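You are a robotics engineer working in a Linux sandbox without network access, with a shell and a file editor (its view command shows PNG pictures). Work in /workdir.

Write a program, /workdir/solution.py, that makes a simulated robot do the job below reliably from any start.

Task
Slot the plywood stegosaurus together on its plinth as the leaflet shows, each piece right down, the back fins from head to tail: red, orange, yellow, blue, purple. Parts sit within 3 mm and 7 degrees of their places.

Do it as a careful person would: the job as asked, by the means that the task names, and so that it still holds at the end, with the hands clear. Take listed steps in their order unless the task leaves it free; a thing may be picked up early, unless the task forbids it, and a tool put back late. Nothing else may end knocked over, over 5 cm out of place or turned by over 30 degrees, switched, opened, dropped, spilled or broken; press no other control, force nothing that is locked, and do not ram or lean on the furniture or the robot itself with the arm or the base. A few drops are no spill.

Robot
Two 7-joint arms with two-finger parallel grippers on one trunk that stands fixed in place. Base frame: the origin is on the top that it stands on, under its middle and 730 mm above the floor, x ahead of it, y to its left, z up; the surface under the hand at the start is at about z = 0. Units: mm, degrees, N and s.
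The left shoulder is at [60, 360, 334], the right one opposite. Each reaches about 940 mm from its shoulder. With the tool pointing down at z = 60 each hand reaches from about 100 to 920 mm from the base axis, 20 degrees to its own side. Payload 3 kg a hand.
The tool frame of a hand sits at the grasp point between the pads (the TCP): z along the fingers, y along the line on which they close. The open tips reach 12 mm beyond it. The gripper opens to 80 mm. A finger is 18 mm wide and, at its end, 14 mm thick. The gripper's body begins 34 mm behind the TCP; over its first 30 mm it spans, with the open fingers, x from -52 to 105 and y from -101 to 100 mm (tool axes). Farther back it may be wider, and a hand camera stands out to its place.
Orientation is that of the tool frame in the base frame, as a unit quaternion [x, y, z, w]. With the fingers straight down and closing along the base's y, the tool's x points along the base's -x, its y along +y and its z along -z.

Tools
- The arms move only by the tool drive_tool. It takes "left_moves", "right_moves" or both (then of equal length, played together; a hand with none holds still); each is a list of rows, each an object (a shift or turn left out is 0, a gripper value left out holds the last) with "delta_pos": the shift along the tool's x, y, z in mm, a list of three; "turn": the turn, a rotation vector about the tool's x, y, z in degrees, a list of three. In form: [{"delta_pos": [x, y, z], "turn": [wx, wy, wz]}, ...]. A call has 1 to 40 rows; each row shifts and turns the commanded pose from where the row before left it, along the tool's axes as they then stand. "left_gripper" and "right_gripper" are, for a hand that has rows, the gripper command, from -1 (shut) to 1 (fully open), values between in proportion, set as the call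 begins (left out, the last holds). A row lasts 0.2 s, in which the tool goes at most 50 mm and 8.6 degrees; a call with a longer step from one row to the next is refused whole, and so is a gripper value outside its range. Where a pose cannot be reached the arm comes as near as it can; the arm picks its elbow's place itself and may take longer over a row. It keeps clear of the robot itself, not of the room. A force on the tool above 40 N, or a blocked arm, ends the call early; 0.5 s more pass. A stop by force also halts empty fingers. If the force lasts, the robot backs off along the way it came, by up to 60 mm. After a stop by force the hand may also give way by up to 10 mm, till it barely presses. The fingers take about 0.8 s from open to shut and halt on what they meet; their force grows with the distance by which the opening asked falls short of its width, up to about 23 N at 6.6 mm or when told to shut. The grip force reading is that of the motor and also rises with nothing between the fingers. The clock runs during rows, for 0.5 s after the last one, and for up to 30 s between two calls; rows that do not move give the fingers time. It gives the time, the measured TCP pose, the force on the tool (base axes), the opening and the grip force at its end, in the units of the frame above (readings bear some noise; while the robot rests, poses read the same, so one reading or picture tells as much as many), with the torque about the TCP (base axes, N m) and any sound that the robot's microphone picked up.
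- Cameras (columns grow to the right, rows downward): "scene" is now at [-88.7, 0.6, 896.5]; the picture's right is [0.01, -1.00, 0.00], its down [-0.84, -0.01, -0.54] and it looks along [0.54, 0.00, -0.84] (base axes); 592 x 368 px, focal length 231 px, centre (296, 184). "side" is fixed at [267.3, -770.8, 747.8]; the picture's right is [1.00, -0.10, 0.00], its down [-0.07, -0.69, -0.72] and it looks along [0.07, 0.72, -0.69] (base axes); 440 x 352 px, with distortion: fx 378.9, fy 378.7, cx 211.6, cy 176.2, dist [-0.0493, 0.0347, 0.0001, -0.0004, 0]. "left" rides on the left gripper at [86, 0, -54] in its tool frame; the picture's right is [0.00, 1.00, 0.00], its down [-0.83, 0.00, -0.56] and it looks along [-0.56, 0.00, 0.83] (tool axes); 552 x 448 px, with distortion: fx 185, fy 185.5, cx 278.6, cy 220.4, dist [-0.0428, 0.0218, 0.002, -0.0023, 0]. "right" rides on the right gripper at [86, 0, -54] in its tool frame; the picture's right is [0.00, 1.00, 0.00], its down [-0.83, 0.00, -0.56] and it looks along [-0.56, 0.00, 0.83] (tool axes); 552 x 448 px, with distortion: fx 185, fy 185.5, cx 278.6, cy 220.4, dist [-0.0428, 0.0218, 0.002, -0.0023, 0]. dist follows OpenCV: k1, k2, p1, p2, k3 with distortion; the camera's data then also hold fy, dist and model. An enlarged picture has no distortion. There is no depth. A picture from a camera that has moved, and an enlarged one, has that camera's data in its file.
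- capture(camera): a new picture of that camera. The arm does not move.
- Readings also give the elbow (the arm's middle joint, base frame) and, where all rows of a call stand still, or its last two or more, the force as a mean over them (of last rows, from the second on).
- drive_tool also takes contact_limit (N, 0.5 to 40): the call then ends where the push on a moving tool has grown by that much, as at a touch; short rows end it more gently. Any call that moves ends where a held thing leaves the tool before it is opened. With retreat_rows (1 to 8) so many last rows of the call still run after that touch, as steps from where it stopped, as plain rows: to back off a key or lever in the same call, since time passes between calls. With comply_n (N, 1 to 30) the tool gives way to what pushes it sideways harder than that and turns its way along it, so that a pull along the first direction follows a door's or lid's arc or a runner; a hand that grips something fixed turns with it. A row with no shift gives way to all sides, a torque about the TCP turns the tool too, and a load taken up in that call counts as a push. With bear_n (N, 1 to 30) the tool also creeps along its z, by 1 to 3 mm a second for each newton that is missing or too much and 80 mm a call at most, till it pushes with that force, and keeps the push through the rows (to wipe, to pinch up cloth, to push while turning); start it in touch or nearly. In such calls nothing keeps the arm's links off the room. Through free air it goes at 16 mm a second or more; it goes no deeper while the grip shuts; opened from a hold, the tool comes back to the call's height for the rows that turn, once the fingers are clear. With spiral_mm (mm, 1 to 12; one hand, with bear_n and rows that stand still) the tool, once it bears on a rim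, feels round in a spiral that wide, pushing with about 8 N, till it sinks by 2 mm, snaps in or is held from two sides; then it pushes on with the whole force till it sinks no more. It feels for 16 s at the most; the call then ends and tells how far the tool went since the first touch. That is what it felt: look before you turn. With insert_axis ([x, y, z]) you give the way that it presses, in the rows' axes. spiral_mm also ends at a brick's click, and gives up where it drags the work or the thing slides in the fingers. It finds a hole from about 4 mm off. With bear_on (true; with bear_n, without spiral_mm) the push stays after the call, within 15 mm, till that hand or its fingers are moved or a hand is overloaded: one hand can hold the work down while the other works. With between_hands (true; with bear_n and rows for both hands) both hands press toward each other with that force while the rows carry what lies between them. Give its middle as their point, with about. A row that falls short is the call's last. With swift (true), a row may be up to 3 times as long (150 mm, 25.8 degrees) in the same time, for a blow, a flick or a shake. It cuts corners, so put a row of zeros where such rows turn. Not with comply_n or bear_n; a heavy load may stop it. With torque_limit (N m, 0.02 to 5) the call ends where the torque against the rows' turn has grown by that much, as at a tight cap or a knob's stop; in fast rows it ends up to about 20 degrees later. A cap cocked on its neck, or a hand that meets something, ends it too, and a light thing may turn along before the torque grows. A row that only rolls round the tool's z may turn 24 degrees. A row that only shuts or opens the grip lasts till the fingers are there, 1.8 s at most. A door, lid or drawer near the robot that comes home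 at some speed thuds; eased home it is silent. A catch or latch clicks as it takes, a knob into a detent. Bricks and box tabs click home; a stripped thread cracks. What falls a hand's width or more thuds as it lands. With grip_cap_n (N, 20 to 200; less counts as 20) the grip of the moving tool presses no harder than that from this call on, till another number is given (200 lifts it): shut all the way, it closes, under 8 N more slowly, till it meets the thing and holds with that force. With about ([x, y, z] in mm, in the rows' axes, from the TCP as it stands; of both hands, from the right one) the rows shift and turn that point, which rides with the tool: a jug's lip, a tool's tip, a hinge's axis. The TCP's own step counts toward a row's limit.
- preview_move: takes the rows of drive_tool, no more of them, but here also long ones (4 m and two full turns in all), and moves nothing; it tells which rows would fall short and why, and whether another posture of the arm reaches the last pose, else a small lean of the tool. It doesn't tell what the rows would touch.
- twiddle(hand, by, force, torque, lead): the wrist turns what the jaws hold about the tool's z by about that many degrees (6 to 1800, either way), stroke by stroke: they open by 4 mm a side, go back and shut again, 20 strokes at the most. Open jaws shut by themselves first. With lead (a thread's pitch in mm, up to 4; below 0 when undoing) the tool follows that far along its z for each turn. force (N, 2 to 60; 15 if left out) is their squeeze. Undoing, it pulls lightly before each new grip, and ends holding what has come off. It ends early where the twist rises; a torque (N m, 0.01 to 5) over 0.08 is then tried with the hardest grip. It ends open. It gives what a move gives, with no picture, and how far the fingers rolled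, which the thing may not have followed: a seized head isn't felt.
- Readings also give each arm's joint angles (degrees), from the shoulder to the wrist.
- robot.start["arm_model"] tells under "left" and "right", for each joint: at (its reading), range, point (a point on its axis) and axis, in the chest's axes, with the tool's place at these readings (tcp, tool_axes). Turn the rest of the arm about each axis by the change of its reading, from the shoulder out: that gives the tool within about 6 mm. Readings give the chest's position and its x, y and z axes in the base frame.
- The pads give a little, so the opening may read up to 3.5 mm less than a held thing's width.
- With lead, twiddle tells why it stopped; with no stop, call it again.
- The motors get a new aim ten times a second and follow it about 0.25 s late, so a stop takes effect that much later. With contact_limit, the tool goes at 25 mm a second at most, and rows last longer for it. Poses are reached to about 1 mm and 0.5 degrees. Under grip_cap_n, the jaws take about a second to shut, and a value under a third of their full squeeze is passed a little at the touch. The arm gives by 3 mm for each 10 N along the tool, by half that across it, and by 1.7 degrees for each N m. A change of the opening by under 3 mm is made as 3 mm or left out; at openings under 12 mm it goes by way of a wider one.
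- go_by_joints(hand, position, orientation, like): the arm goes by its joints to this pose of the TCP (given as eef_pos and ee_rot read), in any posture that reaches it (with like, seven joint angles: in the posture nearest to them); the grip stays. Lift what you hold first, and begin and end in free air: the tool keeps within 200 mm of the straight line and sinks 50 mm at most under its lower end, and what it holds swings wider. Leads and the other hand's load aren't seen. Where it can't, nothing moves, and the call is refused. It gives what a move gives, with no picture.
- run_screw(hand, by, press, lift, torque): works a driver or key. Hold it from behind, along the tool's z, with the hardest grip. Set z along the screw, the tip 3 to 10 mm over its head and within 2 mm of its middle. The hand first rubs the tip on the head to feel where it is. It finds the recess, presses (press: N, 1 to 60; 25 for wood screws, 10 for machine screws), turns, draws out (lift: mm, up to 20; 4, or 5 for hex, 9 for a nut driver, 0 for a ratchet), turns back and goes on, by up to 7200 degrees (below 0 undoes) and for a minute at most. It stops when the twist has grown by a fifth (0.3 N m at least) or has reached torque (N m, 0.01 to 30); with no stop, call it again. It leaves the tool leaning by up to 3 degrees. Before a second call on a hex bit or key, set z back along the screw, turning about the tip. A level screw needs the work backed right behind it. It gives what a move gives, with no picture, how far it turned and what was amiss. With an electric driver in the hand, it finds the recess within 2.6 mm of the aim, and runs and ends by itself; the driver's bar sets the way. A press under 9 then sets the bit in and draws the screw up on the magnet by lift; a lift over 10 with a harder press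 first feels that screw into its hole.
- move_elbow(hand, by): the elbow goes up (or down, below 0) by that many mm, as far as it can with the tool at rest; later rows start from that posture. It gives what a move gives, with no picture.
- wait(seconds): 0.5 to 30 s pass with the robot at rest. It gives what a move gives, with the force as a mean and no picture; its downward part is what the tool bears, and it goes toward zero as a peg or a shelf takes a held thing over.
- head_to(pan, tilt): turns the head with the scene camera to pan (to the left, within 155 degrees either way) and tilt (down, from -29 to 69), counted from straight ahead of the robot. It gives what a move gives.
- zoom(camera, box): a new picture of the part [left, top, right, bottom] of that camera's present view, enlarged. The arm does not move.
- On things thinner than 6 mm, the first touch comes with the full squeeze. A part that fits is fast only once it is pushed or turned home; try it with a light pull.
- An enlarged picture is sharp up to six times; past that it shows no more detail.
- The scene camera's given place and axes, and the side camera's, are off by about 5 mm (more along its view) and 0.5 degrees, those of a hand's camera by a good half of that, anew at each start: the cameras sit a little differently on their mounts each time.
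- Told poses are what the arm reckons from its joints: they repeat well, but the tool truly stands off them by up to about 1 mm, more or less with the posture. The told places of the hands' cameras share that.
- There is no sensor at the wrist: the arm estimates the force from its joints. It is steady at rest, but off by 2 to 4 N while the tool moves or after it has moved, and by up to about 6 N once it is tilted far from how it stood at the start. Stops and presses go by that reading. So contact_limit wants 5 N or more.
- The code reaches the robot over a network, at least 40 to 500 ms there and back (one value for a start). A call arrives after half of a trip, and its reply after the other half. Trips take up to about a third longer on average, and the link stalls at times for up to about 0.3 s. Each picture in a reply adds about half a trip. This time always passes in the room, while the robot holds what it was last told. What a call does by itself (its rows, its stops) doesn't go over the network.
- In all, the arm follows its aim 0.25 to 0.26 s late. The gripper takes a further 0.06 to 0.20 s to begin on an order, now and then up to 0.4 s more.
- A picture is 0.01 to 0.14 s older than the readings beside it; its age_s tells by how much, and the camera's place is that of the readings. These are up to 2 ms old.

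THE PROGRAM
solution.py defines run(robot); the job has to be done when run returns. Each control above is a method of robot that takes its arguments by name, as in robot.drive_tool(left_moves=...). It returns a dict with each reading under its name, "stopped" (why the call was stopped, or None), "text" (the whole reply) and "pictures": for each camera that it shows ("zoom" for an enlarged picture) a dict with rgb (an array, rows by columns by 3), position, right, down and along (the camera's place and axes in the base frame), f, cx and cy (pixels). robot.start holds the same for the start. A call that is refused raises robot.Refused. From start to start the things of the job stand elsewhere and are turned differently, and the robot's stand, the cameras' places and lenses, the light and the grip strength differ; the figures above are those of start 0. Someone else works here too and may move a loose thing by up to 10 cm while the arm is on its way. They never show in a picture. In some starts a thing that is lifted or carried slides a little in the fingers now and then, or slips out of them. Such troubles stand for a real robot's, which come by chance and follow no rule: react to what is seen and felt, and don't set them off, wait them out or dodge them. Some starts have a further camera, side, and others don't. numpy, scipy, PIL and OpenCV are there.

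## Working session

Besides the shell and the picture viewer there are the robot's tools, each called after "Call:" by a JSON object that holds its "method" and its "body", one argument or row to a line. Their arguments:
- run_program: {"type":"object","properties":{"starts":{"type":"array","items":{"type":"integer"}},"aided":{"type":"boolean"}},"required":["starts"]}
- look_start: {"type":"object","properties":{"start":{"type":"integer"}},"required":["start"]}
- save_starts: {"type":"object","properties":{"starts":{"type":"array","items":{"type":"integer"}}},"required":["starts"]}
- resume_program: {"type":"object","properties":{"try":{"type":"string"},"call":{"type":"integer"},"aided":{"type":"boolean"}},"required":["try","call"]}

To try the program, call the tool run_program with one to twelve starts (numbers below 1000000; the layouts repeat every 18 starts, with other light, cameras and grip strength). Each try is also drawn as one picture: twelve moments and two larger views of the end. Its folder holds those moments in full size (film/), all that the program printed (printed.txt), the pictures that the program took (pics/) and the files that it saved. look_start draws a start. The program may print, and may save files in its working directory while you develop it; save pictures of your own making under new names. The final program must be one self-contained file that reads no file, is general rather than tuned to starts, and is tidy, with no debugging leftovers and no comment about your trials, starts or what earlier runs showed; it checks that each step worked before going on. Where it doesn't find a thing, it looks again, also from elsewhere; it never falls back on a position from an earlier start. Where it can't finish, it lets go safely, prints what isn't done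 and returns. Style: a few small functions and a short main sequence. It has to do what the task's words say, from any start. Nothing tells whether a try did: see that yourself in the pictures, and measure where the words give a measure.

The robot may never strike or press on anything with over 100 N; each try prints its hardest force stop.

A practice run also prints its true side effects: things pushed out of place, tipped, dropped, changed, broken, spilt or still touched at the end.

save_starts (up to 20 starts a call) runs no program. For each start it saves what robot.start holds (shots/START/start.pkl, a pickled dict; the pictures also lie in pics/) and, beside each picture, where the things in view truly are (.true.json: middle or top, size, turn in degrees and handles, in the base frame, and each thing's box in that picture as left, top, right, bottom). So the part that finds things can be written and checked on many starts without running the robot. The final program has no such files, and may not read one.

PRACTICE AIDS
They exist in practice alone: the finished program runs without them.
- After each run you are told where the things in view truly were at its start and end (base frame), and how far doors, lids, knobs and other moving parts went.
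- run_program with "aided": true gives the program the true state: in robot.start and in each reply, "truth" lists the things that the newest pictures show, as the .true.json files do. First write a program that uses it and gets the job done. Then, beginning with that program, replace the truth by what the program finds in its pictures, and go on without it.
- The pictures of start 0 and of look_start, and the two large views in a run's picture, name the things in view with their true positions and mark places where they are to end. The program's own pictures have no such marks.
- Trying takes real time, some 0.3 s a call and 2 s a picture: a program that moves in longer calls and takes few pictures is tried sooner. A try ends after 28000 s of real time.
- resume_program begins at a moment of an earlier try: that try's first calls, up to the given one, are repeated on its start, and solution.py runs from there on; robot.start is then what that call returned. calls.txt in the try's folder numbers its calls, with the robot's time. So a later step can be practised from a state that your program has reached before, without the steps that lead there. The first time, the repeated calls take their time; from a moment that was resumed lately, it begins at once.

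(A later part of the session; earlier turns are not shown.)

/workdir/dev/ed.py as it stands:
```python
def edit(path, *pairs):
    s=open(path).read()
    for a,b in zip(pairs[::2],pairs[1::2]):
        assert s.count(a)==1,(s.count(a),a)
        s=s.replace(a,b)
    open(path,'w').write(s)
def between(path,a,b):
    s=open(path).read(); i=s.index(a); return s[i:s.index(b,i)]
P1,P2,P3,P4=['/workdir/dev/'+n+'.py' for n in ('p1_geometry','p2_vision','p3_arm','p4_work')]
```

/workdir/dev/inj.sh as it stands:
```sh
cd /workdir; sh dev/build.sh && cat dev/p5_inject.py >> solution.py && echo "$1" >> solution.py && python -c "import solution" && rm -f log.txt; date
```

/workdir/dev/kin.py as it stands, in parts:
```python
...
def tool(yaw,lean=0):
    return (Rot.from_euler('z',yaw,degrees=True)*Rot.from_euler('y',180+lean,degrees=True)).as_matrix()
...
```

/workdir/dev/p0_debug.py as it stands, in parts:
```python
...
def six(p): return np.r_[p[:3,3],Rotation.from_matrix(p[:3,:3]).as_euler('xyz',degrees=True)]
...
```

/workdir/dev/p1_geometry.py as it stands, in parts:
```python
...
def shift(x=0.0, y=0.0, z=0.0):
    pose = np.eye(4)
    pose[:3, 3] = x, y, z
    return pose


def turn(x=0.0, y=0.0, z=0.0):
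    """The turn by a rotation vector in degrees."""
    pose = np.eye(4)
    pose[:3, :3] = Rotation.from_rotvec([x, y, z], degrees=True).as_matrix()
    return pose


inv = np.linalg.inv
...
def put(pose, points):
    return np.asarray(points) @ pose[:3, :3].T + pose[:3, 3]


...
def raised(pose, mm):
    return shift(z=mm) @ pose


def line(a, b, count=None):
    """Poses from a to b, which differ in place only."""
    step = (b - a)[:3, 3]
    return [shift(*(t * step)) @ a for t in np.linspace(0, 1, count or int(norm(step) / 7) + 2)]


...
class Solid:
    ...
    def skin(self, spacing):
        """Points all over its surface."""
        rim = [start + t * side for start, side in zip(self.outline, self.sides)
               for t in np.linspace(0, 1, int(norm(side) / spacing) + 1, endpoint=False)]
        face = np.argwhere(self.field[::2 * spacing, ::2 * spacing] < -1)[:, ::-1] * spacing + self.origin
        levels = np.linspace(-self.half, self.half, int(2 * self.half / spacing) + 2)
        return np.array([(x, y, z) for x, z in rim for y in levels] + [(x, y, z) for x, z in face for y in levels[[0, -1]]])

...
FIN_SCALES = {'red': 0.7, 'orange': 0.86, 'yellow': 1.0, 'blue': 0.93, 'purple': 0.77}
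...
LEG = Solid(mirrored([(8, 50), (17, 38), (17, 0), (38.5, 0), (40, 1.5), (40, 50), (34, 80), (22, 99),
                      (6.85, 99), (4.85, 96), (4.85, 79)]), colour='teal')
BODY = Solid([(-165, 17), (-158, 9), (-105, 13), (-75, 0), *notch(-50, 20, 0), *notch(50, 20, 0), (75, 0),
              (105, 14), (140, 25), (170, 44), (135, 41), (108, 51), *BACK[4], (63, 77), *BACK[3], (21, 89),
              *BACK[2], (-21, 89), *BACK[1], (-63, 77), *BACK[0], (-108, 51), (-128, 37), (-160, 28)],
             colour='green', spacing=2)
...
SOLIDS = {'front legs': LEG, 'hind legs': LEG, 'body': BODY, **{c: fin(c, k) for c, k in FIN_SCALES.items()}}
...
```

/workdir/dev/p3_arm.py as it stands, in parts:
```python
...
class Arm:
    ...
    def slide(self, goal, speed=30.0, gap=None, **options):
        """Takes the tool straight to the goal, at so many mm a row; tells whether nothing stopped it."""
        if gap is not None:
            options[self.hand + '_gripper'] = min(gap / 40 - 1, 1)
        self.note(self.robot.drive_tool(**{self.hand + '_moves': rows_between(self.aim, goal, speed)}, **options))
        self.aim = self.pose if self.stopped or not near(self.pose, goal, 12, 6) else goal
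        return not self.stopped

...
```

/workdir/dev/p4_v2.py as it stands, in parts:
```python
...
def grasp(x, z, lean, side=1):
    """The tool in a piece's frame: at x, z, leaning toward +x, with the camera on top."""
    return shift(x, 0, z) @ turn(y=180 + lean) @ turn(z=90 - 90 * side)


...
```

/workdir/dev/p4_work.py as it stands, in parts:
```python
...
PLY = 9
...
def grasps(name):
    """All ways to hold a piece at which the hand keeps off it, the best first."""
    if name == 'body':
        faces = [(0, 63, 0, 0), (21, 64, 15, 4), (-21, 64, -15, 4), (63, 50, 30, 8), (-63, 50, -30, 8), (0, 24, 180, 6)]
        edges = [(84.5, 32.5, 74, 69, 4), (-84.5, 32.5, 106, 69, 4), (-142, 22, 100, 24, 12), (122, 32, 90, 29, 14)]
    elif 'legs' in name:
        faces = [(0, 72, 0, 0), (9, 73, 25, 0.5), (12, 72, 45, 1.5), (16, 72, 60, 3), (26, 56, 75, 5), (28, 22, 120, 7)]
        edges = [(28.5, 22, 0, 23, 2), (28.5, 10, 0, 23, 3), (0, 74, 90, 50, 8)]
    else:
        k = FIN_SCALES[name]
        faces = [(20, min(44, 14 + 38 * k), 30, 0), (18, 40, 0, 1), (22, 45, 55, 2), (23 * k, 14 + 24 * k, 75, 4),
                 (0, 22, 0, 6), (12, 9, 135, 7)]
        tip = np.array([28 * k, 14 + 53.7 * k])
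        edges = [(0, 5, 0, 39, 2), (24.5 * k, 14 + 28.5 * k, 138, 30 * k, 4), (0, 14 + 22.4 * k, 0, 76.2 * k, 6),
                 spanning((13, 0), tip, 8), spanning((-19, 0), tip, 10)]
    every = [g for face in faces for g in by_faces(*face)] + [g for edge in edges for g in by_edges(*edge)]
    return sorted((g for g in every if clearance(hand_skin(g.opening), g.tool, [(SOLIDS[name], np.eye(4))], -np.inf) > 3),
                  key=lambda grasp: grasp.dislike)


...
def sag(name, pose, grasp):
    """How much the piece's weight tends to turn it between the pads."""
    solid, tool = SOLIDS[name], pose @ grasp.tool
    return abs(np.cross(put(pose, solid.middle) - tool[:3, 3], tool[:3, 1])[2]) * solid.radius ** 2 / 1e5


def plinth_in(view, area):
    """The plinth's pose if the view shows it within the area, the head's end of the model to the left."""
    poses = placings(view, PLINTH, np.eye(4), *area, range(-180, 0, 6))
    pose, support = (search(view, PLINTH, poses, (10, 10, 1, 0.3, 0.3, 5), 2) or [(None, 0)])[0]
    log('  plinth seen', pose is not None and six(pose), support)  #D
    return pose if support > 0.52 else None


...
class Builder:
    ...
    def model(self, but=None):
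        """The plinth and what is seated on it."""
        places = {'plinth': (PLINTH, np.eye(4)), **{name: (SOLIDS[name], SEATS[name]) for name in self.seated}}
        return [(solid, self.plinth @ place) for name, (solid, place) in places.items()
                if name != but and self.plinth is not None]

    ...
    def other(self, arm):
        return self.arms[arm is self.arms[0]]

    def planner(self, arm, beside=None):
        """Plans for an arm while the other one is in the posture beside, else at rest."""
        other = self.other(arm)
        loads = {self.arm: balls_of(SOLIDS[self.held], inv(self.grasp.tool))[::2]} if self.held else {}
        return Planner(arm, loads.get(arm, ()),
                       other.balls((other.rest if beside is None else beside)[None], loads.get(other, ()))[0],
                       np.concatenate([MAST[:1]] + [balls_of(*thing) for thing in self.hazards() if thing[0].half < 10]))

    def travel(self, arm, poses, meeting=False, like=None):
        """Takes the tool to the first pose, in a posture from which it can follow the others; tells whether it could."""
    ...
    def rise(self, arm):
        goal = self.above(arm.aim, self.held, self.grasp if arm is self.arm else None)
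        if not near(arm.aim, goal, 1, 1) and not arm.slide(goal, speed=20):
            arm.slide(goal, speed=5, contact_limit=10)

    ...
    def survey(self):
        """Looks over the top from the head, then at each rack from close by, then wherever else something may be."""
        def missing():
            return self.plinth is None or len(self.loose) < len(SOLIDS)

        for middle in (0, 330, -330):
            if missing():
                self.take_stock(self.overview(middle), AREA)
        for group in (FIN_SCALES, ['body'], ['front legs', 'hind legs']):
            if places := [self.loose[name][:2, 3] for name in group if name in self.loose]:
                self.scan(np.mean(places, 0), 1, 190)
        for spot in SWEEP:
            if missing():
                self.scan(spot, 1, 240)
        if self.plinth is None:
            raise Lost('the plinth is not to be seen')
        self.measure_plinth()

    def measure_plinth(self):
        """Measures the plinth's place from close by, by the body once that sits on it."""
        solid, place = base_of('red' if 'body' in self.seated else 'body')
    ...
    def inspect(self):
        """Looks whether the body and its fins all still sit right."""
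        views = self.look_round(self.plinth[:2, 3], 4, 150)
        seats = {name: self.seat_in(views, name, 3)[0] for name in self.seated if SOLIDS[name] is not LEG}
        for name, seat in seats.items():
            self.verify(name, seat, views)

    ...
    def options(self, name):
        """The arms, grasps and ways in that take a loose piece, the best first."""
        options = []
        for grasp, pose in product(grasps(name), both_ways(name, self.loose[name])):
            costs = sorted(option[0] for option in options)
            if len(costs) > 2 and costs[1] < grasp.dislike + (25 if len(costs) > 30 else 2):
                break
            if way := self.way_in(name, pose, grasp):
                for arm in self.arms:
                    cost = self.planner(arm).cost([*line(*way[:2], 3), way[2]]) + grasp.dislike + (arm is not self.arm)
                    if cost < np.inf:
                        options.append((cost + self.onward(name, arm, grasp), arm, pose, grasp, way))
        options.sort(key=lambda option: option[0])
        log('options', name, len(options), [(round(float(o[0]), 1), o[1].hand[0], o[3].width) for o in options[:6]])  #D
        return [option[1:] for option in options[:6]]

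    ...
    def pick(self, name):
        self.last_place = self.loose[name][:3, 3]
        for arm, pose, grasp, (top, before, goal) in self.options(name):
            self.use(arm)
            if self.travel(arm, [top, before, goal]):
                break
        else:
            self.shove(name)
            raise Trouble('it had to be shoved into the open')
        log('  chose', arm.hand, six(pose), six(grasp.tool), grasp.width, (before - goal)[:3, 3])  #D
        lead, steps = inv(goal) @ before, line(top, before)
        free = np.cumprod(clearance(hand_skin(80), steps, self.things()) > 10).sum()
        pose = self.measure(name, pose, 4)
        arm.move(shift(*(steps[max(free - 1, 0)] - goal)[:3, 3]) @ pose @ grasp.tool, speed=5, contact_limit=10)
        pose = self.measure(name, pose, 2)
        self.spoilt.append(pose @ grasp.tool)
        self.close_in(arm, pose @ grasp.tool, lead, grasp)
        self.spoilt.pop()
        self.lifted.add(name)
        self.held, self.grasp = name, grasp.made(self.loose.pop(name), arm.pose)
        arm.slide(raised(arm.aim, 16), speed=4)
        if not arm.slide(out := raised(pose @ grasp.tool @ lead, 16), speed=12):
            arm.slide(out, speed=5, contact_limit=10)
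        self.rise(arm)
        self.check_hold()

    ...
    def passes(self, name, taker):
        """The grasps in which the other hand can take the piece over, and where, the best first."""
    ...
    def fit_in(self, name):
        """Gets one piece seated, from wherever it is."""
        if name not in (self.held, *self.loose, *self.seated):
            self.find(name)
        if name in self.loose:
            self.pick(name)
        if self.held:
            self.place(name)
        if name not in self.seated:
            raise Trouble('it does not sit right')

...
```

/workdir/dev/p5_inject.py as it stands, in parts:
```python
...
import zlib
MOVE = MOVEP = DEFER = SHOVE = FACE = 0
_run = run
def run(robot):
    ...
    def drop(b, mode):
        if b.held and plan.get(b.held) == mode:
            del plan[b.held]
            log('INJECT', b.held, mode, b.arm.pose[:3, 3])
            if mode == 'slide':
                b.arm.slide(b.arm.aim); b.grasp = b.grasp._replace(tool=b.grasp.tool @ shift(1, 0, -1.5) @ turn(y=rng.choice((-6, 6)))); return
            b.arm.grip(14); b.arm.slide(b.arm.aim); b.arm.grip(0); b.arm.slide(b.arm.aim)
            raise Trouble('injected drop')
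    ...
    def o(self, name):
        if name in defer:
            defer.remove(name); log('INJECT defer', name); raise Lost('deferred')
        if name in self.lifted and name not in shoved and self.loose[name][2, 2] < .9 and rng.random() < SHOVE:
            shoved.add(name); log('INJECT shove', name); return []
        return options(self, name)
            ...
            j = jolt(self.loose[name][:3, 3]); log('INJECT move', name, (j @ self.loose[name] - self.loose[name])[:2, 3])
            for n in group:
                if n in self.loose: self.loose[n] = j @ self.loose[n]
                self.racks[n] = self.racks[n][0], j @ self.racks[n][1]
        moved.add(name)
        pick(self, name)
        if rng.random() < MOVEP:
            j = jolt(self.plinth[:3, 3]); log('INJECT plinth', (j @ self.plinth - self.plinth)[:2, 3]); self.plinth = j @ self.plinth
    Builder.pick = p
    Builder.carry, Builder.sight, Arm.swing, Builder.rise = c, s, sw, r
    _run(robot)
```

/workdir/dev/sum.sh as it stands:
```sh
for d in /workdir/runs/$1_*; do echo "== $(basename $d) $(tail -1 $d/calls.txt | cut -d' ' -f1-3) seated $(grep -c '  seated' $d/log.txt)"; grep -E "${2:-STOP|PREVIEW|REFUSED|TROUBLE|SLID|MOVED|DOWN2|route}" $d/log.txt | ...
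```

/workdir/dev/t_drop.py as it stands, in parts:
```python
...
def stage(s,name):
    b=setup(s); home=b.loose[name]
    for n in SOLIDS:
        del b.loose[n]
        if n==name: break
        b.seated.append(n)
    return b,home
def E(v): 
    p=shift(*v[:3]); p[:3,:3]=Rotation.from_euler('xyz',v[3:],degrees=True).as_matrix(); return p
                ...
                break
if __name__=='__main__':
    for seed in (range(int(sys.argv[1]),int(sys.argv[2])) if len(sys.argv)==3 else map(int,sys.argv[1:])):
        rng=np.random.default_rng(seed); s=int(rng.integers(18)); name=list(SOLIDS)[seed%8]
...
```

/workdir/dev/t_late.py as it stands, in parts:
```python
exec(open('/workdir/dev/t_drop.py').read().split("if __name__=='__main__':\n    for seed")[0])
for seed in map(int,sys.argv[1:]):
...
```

```bash
cd /workdir; sh dev/sum.sh 032 'INJECT|STOP|TROUBLE|route|SHOVE|shoved|TUMBLE|PASSES|SET DOWN|AMISS|plinth' 130 | grep -v 'injected drop' | head -90
```

```text
== 032_start214 2050 3526.8 s seated 2
  plinth seen [296.42  98.32   1.23   0.06   0.09 -90.04] 0.67
  plinth [290.23 100.12  -0.13   0.21   0.11 -89.88] 0.78
INJECT plinth [-95.04   8.82]
TROUBLE hind legs its seat is not where it was seen [191.8  58.8 216.9] 8.9
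TROUBLE hind legs its seat is not where it was seen [191.9  58.9 216.8] 8.9
SET DOWN [ 319.8 -479.8  217.1]
  plinth [290.31  99.85   1.2    0.05   0.16 -90.12] 0.63
TROUBLE hind legs it is not where it was seen [ 319.6 -491.9  220.6] 79.8
  TUMBLE [ 321.23 -480.17    0.66    0.2    -0.12  -90.12] [ 321.05 -480.06   50.16] 0.94
INJECT body tip [437.4 119.8 210.3]
  TUMBLE [409.68 131.33   7.37  61.58  -1.69 -94.03] [370.24 134.74  28.78] 0.85
SHOVE body right [374.74 295.18  33.85 180.     0.   150.  ] [  0. -38.]
  shoved [ 0.16  9.72 -0.35] [-0.4 -1.  -0.1]
TROUBLE body it had to be shoved into the open [375.3 266.9 225.7] 0.0
  TUMBLE [412.37 125.7    8.44  64.28  -2.49 -94.95] [372.05 130.04  27.95] 0.85
SHOVE body right [375.6  -55.13  36.73 180.   -38.   150.  ] [  0. 128.]
  shoved [  1.6  -10.17  -0.83] [ 1.1 -0.6  0.9]
TROUBLE body it had to be shoved into the open [377.4  62.5 228.6] 0.0
  TUMBLE [ 420.14  214.91   13.8    71.89   -4.28 -102.52] [378.62 225.2   27.75] 0.89
    STOP right stopped in row 3 (right hand): the held thing left the tool; the commanded pose is now the measured one [421.5 286.
TROUBLE body it slipped out of the fingers [420.4 287.  175.5] 0.0
  TUMBLE [ 384.71  173.09   23.71   39.01   -9.85 -122.97] [364.21 193.52  58.16] 0.96
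SHOVE body left [303.41 194.48  52.94 180.   -52.   -60.  ] [38.  0.]
SHOVE body right [303.41 194.48  52.94 180.   -52.   -60.  ] [38.  0.]
    route 34.24
SHOVE body right [384.67 124.47  53.03 180.   -38.   165.  ] [-9.84 36.71]
  shoved [ 2.47 -9.67  0.37] [ 0.8 -1.2  1.4]
TROUBLE body it had to be shoved into the open [377.3 151.2 229.1] 0.0
  TUMBLE [ 382.28  182.64   23.51   38.17   -9.88 -117.72] [360.48 200.95  58.36] 0.96
    route 27.45
    route 50.11
TROUBLE body it does not go into its slot [288.9 100.9 181.9] 8.9
TROUBLE body it does not go into its slot [289.8 101.  180.3] 8.9
SET DOWN [ 400.2 -360.   214.6]
  plinth [289.65 100.22  -0.64   0.05  -0.01 -89.86] 0.74
    route 0.9
TROUBLE body it does not go into its slot [289.8  99.8 180.6] 8.9
TROUBLE body it does not go into its slot [289.   98.6 181.1] 8.9
SET DOWN [ 399.8 -360.1  214.4]
  plinth [290.74  99.83  -0.33   0.33  -0.35 -90.11] 0.74
  TUMBLE [ 400.56 -366.47    0.6    -0.11    0.13   89.85] [ 400.47 -366.36   45.6 ] 0.98
TROUBLE body it does not go into its slot [288.7  99.6 180.9] 8.9
TROUBLE body it does not go into its slot [288.7  99.5 181.7] 8.9
SET DOWN [ 399.9 -360.   214.3]
  plinth [290.68  99.53  -0.26   0.36  -0.34 -90.06] 0.74
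  TUMBLE [ 400.73 -364.91    0.78   -0.13    0.17   89.92] [ 400.63 -364.78   45.78] 0.99
INJECT plinth [ 24.03 -23.46]
TROUBLE body its seat is not where it was seen [314.5  77.3 208.3] 8.9
TROUBLE body its seat is not where it was seen [314.5  77.2 208.3] 8.9
SET DOWN [ 400.2 -360.4  207.8]
  plinth [290.86  99.77  -0.29   0.69  -0.38 -90.05] 0.74
  TUMBLE [ 401.12 -359.45    0.95   -0.22    0.12   89.8 ] [ 400.95 -359.35   45.95] 0.97
TROUBLE body it does not go into its slot [288.9 102.1 180.4] 8.9
SET DOWN [ 399.8 -359.7  210.6]
  plinth [290.48  99.87  -0.21   0.32  -0.34 -90.15] 0.75
== 032_start215 816 1163.5 s seated 2
  plinth seen [252.07  -5.75  -2.42   0.07  -0.18 -89.85] 0.67
  plinth [241.28  -0.54  -0.1    0.65   0.16 -89.95] 0.76
INJECT body tip [387.   76.8 207.3]
  TUMBLE [372.96  57.59  31.    86.7    1.1  -73.98] [329.79  45.14  33.58] 0.87
    STOP left stopped in row 6 (left hand): the held thing left the tool; the commanded pose is now the measured one [369.4 -33.5 
TROUBLE body it slipped out of the fingers [369.  -33.4 161.9] 0.0
  TUMBLE [370.19  70.83  31.06  86.67   1.16 -73.7 ] [327.09  58.16  33.68] 0.86
    STOP left stopped in row 2 (left hand): the held thing left the tool; the commanded pose is now the measured one [319.4 142.4 
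TROUBLE body it slipped out of the fingers [319.8 142.5 158.6] 0.0
  TUMBLE [336.47  53.39   3.99  41.99   0.04 -90.07] [306.36  53.4   37.43] 0.87
SHOVE body left [ 272.97  172.18   43.74  180.    -20.   -165.  ] [  9.84 -36.71]
  shoved [-1.41 10.03  0.56] [0.4 0.  0. ]
TROUBLE body it had to be shoved into the open [280.3 146.1 227.4] 0.0
  TUMBLE [348.24  47.75   4.99  53.04   0.13 -90.02] [312.28  47.69  32.05] 0.86
SHOVE body left [369.59 141.93  36.56 180.     0.    60.  ] [-19.   -32.91]
  shoved [4.81 9.38 0.34] [-0.5 -0.3  1.9]
TROUBLE body it had to be shoved into the open [355.7 118.1 225.2] 0.0
  TUMBLE [347.7   47.42   4.39  52.81   0.06 -89.97] [311.85  47.37  31.6 ] 0.9
SHOVE body left [361.87 221.1   36.09 180.     0.   135.  ] [ -9.84 -36.71]
  shoved [ 2.56 10.4  -1.39] [-0.9 -0.9  1.1]
TROUBLE body it had to be shoved into the open [354.6 194.4 223.4] 0.0
  TUMBLE [347.97  47.85   4.28  52.88   0.08 -89.9 ] [312.09  47.75  31.44] 0.9
SHOVE body left [362.11 221.48  35.94 180.     0.   135.  ] [ -9.84 -36.71]
  shoved [ 2.02  9.93 -1.44] [-0.1 -0.8  0.8]
TROUBLE body it had to be shoved into the open [354.3 194.4 224.2] 0.0
  TUMBLE [347.97  48.01   4.34  52.93   0.09 -89.91] [312.06  47.91  31.46] 0.88
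SHOVE body left [353.58 -90.35  35.96 180.     0.    15.  ] [-9.84 36.71]
  shoved [ 2.26 -8.66 -1.26] [-0.9  0.1  0.8]
TROUBLE body it had to be shoved into the open [346.4 -62.6 223.6] 0.0
  TUMBLE [348.03  47.56   4.32  52.89   0.09 -89.94] [312.14  47.48  31.48] 0.87
SHOVE body right [316.11 230.86  35.98 180.     0.    90.  ] [  0. -38.]
  shoved [-0.51 24.44 -0.78] [ 0.   1.9 -0.4]
TROUBLE body it had to be shoved into the open [315.9 217.5 223.5] 0.0
```

```bash
cd /workdir; grep -E 'chose|gripped|STOP|options body|TUMBLE' runs/032_start215/log.txt | sed -n 5,20p | cut -c1-260; echo; grep -E 'chose|gripped|STOP|options body|TUMBLE|hold|SLID' runs/032_start214/log.txt | sed -n 18,40p | cut -c1-260; ls runs/032_start215/*.jpg | head -20
```

```text
options body 4 [(0.0, 'l', 9), (0.0, 'l', 9), (1.0, 'r', 9), (1.0, 'r', 9)]
  chose left [379.86  29.55  12.07   0.24   0.09 -86.55] [  0.   0.  63. 180.   0. 180.] 9 [ 0.  0. 45.]
  gripped 9.0 9 [0.  1.3 5.5] [ 0.88 -0.02  0.94  0.09  0.16 -0.11]
  TUMBLE [372.96  57.59  31.    86.7    1.1  -73.98] [329.79  45.14  33.58] 0.87
options body 32 [(29.0, 'l', 69), (29.0, 'l', 69), (29.0, 'l', 69), (29.0, 'l', 69), (30.0, 'r', 69), (30.0, 'r', 69)]
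  chose left [372.96  57.59  31.    86.7    1.1  -73.98] [84.5  8.8 32.5 90.  16.   0. ] 69 [ 3.63 -0.15 59.89]
  gripped 67.9 69 [2.8 0.9 2.4] [ 1.12 -1.09 -0.11 -0.03  0.18  0.52]
    STOP left stopped in row 6 (left hand): the held thing left the tool; the commanded pose is now the measured one [369.4 -33.5 116.2] 8.0 [ 0.8 -0.2  0.7] 351.8 None
  TUMBLE [370.19  70.83  31.06  86.67   1.16 -73.7 ] [327.09  58.16  33.68] 0.86
options body 32 [(29.0, 'l', 69), (29.0, 'l', 69), (30.0, 'r', 69), (30.0, 'r', 69), (31.5, 'l', 69), (32.5, 'r', 69)]
  chose left [370.19  70.83  31.06  86.67   1.16 -73.7 ] [-84.5   8.8  32.5  90.  -16.    0. ] 69 [ 3.69 -0.19 59.89]
  gripped 68.0 69 [3.4 0.5 1.5] [-0.18 -0.57  7.2   0.36 -0.15 -0.74]
    STOP left stopped in row 2 (left hand): the held thing left the tool; the commanded pose is now the measured one [319.4 142.4 159.1] 1.3 [-1.4 -0.2  1.2] 432.3 None
  TUMBLE [336.47  53.39   3.99  41.99   0.04 -90.07] [306.36  53.4   37.43] 0.87
options body 0 []
  TUMBLE [348.24  47.75   4.99  53.04   0.13 -90.02] [312.28  47.69  32.05] 0.86

options body 4 [(3.3, 'r', 9), (3.3, 'r', 9), (4.3, 'l', 9), (4.3, 'l', 9)]
  chose right [436.93  40.23  12.07   0.17   0.33 -93.98] [  0.   0.  63. 180.   0.   0.] 9 [ 0.  0. 45.]
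  gripped 8.9 9 [ 1.3  0.1 -1. ] [-0.97 -0.11 -0.5   0.1  -0.14 -0.12]
  hold [-0.07 -0.06  0.09 -0.01  0.01 -0.16] 0.98 8.9
  TUMBLE [409.68 131.33   7.37  61.58  -1.69 -94.03] [370.24 134.74  28.78] 0.85
options body 0 []
  TUMBLE [412.37 125.7    8.44  64.28  -2.49 -94.95] [372.05 130.04  27.95] 0.85
options body 0 []
  TUMBLE [ 420.14  214.91   13.8    71.89   -4.28 -102.52] [378.62 225.2   27.75] 0.89
options body 6 [(36.9, 'r', 69), (37.9, 'l', 69), (61.9, 'r', 69), (62.9, 'l', 69), (63.6, 'l', 69), (65.0, 'r', 69)]
  chose right [ 420.14  214.91   13.8    71.89   -4.28 -102.52] [-84.5   11.31  32.5  -95.6   15.01 159.26] 69 [  8.49 -17.81  56.66]
  gripped 66.3 69 [-0.1 -1.7  3.2] [-0.2   0.64 -0.95 -0.05  0.32 -0.28]
    STOP right stopped in row 3 (right hand): the held thing left the tool; the commanded pose is now the measured one [421.5 286.3 139.4] 0.9 [1.3 0.3 0.3] 737.0 None
  TUMBLE [ 384.71  173.09   23.71   39.01   -9.85 -122.97] [364.21 193.52  58.16] 0.96
options body 0 []
  TUMBLE [ 382.28  182.64   23.51   38.17   -9.88 -117.72] [360.48 200.95  58.36] 0.96
options body 6 [(5.4, 'l', 9), (7.4, 'l', 9), (27.7, 'r', 9), (29.1, 'r', 9), (30.8, 'l', 9), (33.6, 'r', 9)]
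  chose left [ 382.28  182.64   23.51   38.17   -9.88 -117.72] [  0.   0.  63. 180.   0. 180.] 9 [-29.06  24.41  46.47]
  gripped 8.9 9 [ 1.1 -0.1 -1.8] [ 0.34 -0.14 -0.4   0.06  0.01  0.1 ]
  hold [-0.14  0.05  0.05  0.03 -0.    0.11] 0.96 8.9
  hold [-0.07 -0.02  0.16  0.   -0.02  0.  ] 0.96 8.9
  hold [ 0.01 -0.   -0.02  0.   -0.01 -0.  ] 0.98 8.9
  hold [-0.08 -0.05  1.77  0.05 -0.14  0.02] 0.95 8.9
runs/032_start215/k001.jpg
runs/032_start215/k002.jpg
runs/032_start215/k003.jpg
runs/032_start215/k004.jpg
runs/032_start215/k005.jpg
runs/032_start215/k006.jpg
runs/032_start215/k007.jpg
runs/032_start215/k008.jpg
runs/032_start215/k009.jpg
runs/032_start215/k010.jpg
runs/032_start215/k011.jpg
runs/032_start215/k012.jpg
runs/032_start215/k013.jpg
runs/032_start215/k014.jpg
runs/032_start215/k015.jpg
runs/032_start215/k016.jpg
runs/032_start215/k017.jpg
runs/032_start215/k018.jpg
runs/032_start215/k019.jpg
runs/032_start215/k020.jpg
```

View /workdir/runs/032_start215/film.png

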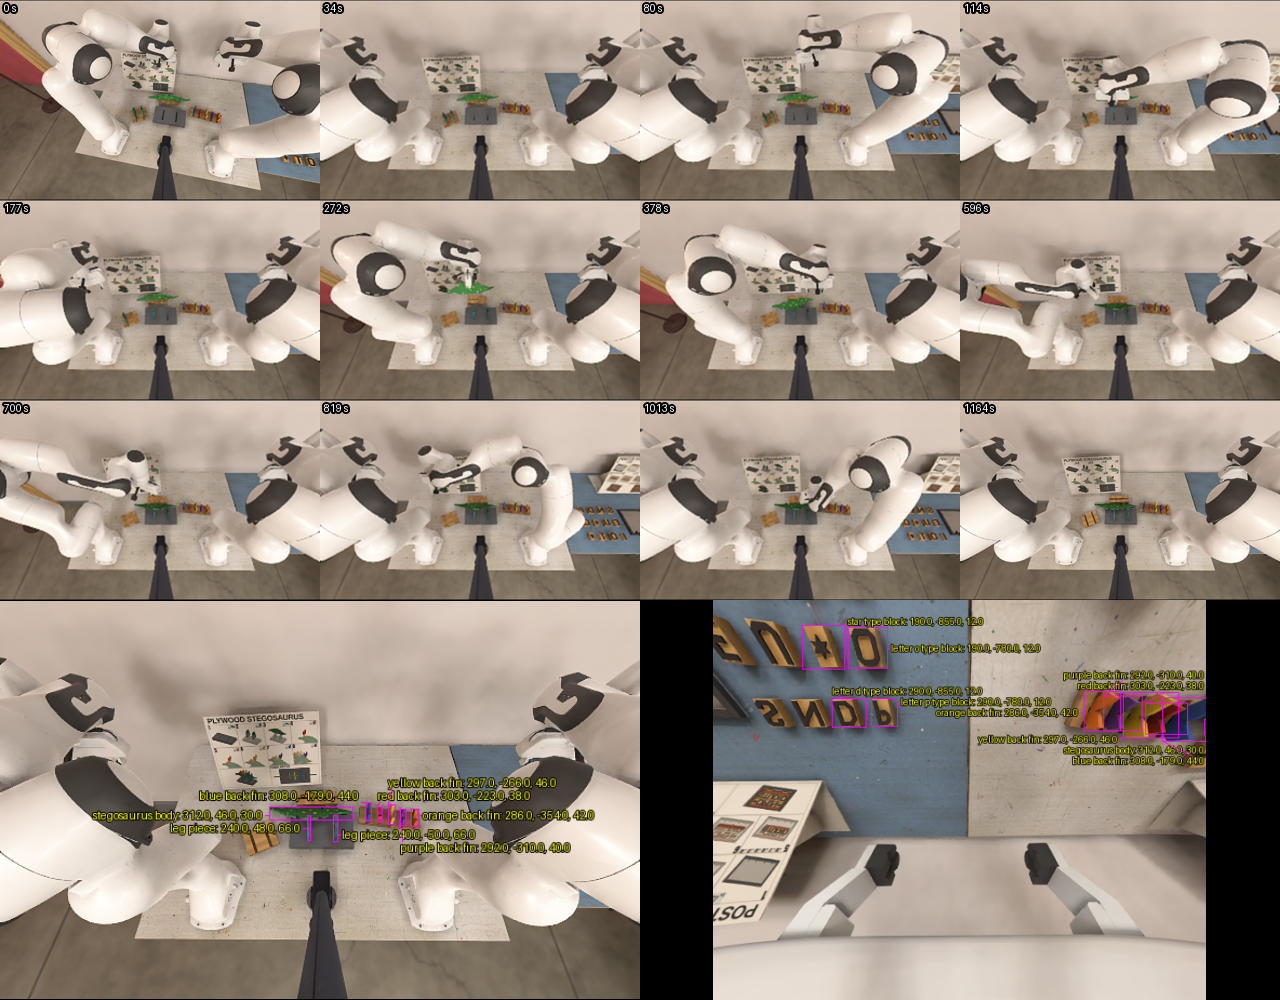

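```bash
cd /workdir && cp dev/p4_work.py dev/p4_v6.py && cat > /tmp/e.py <<'E'
exec(open('dev/ed.py').read())
edit(P4, "def plinth_in(view, area):", '''def hoist(name, tool, grasp):
    """The tool's way up with the body in a pinch, which bears little twist: it turns till the body hangs."""
    if name != 'body' or grasp.width == PLY:
        return []
    (x, _, z), (down_x, _, down_z) = put(inv(grasp.tool), BODY.middle), -tool[2, :3]
    angle = np.arctan2(down_x * z - down_z * x, down_x * x + down_z * z)
    return [raised(tool, (np.hypot(x, z) + 165) * abs(np.sin(a))) @ turn(y=np.degrees(a)) for a in np.linspace(0, angle, 7)[1:]]


def plinth_in(view, area):''',
"""                    cost = self.planner(arm).cost([*line(*way[:2], 3), way[2]]) + grasp.dislike + (arm is not self.arm)
""", """                    poses = [*line(*way[:2], 3), way[2], *hoist(name, way[2], grasp)]
                    cost = self.planner(arm).cost(poses) + grasp.dislike + (arm is not self.arm)
""",
"            if self.travel(arm, [top, before, goal]):", "            if self.travel(arm, [top, before, goal, *hoist(name, goal, grasp)]):",
"""        arm.slide(raised(arm.aim, 16), speed=4)
        if not arm.slide(out := raised(pose @ grasp.tool @ lead, 16), speed=12):
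            arm.slide(out, speed=5, contact_limit=10)
        self.rise(arm)
""", """        way_out = hoist(name, arm.aim, grasp) or [raised(pose @ grasp.tool @ lead, 16)]
        arm.slide(raised(arm.aim, 16), speed=4)
        for out in way_out:
            if not arm.slide(out, speed=12):
                arm.slide(out, speed=5, contact_limit=10)
        self.rise(arm)
""",
"edges = [(84.5, 32.5, 74, 69, 4), (-84.5, 32.5, 106, 69, 4), (-142, 22, 100, 24, 12), (122, 32, 90, 29, 14)]",
"edges = [(-142, 22, 100, 24, 4), (84.5, 32.5, 74, 69, 6), (-84.5, 32.5, 106, 69, 6), (122, 32, 90, 29, 14)]",
'''        """Looks whether the body and its fins all still sit right."""''', '''        """Looks whether all still sits right; the legs are taken to, once the body sits on them."""''',
"for name in self.seated if SOLIDS[name] is not LEG}", "for name in self.seated\n                 if SOLIDS[name] is not LEG or 'body' not in self.seated}",
"""            self.measure_plinth()

    def build""", """            self.measure_plinth()
            self.inspect()

    def build""",
"""        if name not in (self.held, *self.loose, *self.seated):
""", """        for base in ['body'] if name in FIN_SCALES else ['front legs', 'hind legs'] if name == 'body' else []:
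            if base not in self.seated:
                self.fit_in(base)
        if name not in (self.held, *self.loose, *self.seated):
""")
edit('dev/p5_inject.py', "        pass;", """        if plan.get(self.held) == 'flat':
            self.travel(self.arm, [shift(rng.uniform(380, 430), self.plinth[1, 3] - rng.uniform(250, 330), 250) @ turn(z=rng.uniform(-15, 15)) @ shift(*-self.arm.aim[:3, 3]) @ self.arm.aim @ turn(x=rng.choice((-30, 30)))]); drop(self, 'flat')
        pass;""", "    Builder.pick = p\n", """    Builder.pick = p
    fit_in = Builder.fit_in
    def f(self, name):
        state['n'] = state.get('n', 0) + (name == 'body')
        if ONLY_BODY and (name in FIN_SCALES or state['n'] > ONLY_BODY): raise SystemExit
        return fit_in(self, name)
    Builder.fit_in = f
""", "MOVE = MOVEP", "ONLY_BODY = MOVE = MOVEP", "    _run(robot)", "    with suppress(SystemExit): _run(robot)")
E
python /tmp/e.py; cat > /tmp/h.py <<'E'
exec(open('/workdir/dev/t_drop.py').read().split("if __name__=='__main__':\n    for seed")[0])
for s,v in ((17,[372.96,57.59,31.,86.7,1.1,-73.98]),(0,[440,-330,4.6,90,0,-80]),(16,[480,100,4.6,-90,0,-95])):
    b,home=stage(s,'body'); b.loose['body']=E(v); L=[]; log=lambda *a: L.append(a); t=time.time(); o=b.options('body'); print(L[-1],time.time()-t)
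    if o:
        arm,pose,g,way=o[0]; H=hoist('body',way[2],g); print([ (put(h@inv(g.tool),BODY.skin(5))[:,2].min().round()) for h in H], six(H[-1]), sag('body',H[-1]@inv(g.tool),g))
        b.arm,b.held,b.grasp=arm,'body',g; del b.loose['body']; P=b.passes('body',b.other(arm)); print(L[-1], [round(sag('body',p,g)/.31) for p,_ in P])
E
python /tmp/h.py
```

```text
('options', 'body', 31, [(29.6, 'l', 24), (29.7, 'l', 24), (30.5, 'r', 24), (31.0, 'l', 69), (31.0, 'l', 69), (31.5, 'l', 24)]) 10.148815631866455
[np.float64(26.0), np.float64(27.0), np.float64(29.0), np.float64(32.0), np.float64(36.0), np.float64(39.0)] [ 313.21  187.94  352.13 -135.45  -85.09   51.63] 1.579764652426263e-14
('PASSES', 'body', [0.0, 0.0, 1.5, 1.5, 3.0], [8.0, 8.0, 8.0, 8.0, 9.4, 9.4]) [26, 26, 26, 26]
('options', 'body', 5, [(32.4, 'r', 24), (32.6, 'r', 24), (34.9, 'r', 24), (56.2, 'r', 29), (60.3, 'r', 24)]) 2.735018014907837
[np.float64(0.0), np.float64(1.0), np.float64(2.0), np.float64(5.0), np.float64(7.0), np.float64(11.0)] [ 393.68 -193.98  321.93  180.     86.5   -90.  ] 2.1188207893199004e-16
('PASSES', 'body', [0.0, 0.0, 1.5, 1.5, 3.0], [11.0, 11.1, 11.2, 12.3, 12.3, 12.3]) [25, 26, 26, 40]
('options', 'body', 29, [(74.6, 'l', 24), (75.3, 'l', 24), (75.6, 'r', 24), (76.4, 'l', 24), (78.4, 'l', 24), (78.4, 'l', 24)]) 9.585769414901733
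[np.float64(0.0), np.float64(1.0), np.float64(2.0), np.float64(5.0), np.float64(7.0), np.float64(11.0)] [514.29 239.54 321.93 180.   -86.5   95.  ] 1.268306987212142e-15
('PASSES', 'body', [0.0, 0.0, 1.5, 1.5, 3.0], [10.2, 10.3, 11.0, 12.3, 12.3, 12.3]) [26, 26, 25, 40]
```

```bash
cd /workdir && ls dev && wc -l dev/p*.py && cat dev/build.sh dev/inj.sh dev/sum.sh
```

```text
base.py
build.sh
ed.py
geo.py
inj.sh
kin.py
layouts.py
lib.py
mont.py
mounts.pkl
p0_debug.py
p1_geometry.py
p2_v4.py
p2_vision.py
p3_arm.py
p3_v3.py
p3_v4.py
p4_exp.py
p4_v1.py
p4_v2.py
p4_v3.py
p4_v4.py
p4_v5.py
p4_v6.py
p4_work.py
p5_inject.py
pm.py
rect.py
solution_023.py
sum.sh
t_b3.py
t_body.py
t_boxes.py
t_bundle.py
t_bundle2.py
t_cal.py
t_cal2.py
t_case.py
t_choose.py
t_clear.py
t_col.py
t_drag.py
t_drop.py
t_fing.py
t_hand.py
t_hold.py
t_hold2.py
t_hold3.py
t_hold4.py
t_k.py
t_late.py
t_look.py
t_mask.py
t_mouth.py
t_opt.py
t_pad.py
t_pinch.py
t_plan.py
t_rack.py
t_shove.py
t_survey.py
t_told.py
t_why.py
t_x.py
v6.py
    27 dev/p0_debug.py
   237 dev/p1_geometry.py
   303 dev/p2_v4.py
   325 dev/p2_vision.py
   220 dev/p3_arm.py
   206 dev/p3_v3.py
   215 dev/p3_v4.py
    33 dev/p4_exp.py
   293 dev/p4_v1.py
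   322 dev/p4_v2.py
   596 dev/p4_v3.py
   644 dev/p4_v4.py
   765 dev/p4_v5.py
   805 dev/p4_v6.py
   822 dev/p4_work.py
    75 dev/p5_inject.py
    10 dev/pm.py
  5898 total
cd /workdir; cat dev/p1_geometry.py dev/p2_vision.py dev/p3_arm.py dev/p4_work.py dev/p0_debug.py > solution.py; python -c "import ast;ast.parse(open('solution.py').read())"
cd /workdir; sh dev/build.sh && cat dev/p5_inject.py >> solution.py && echo "$1" >> solution.py && python -c "import solution" && rm -f log.txt; date
for d in /workdir/runs/$1_*; do echo "== $(basename $d) $(tail -1 $d/calls.txt | cut -d' ' -f1-3) seated $(grep -c '  seated' $d/log.txt)"; grep -E "${2:-STOP|PREVIEW|REFUSED|TROUBLE|SLID|MOVED|DOWN2|route}" $d/log.txt | cut -c1-${3:-230}; done
```

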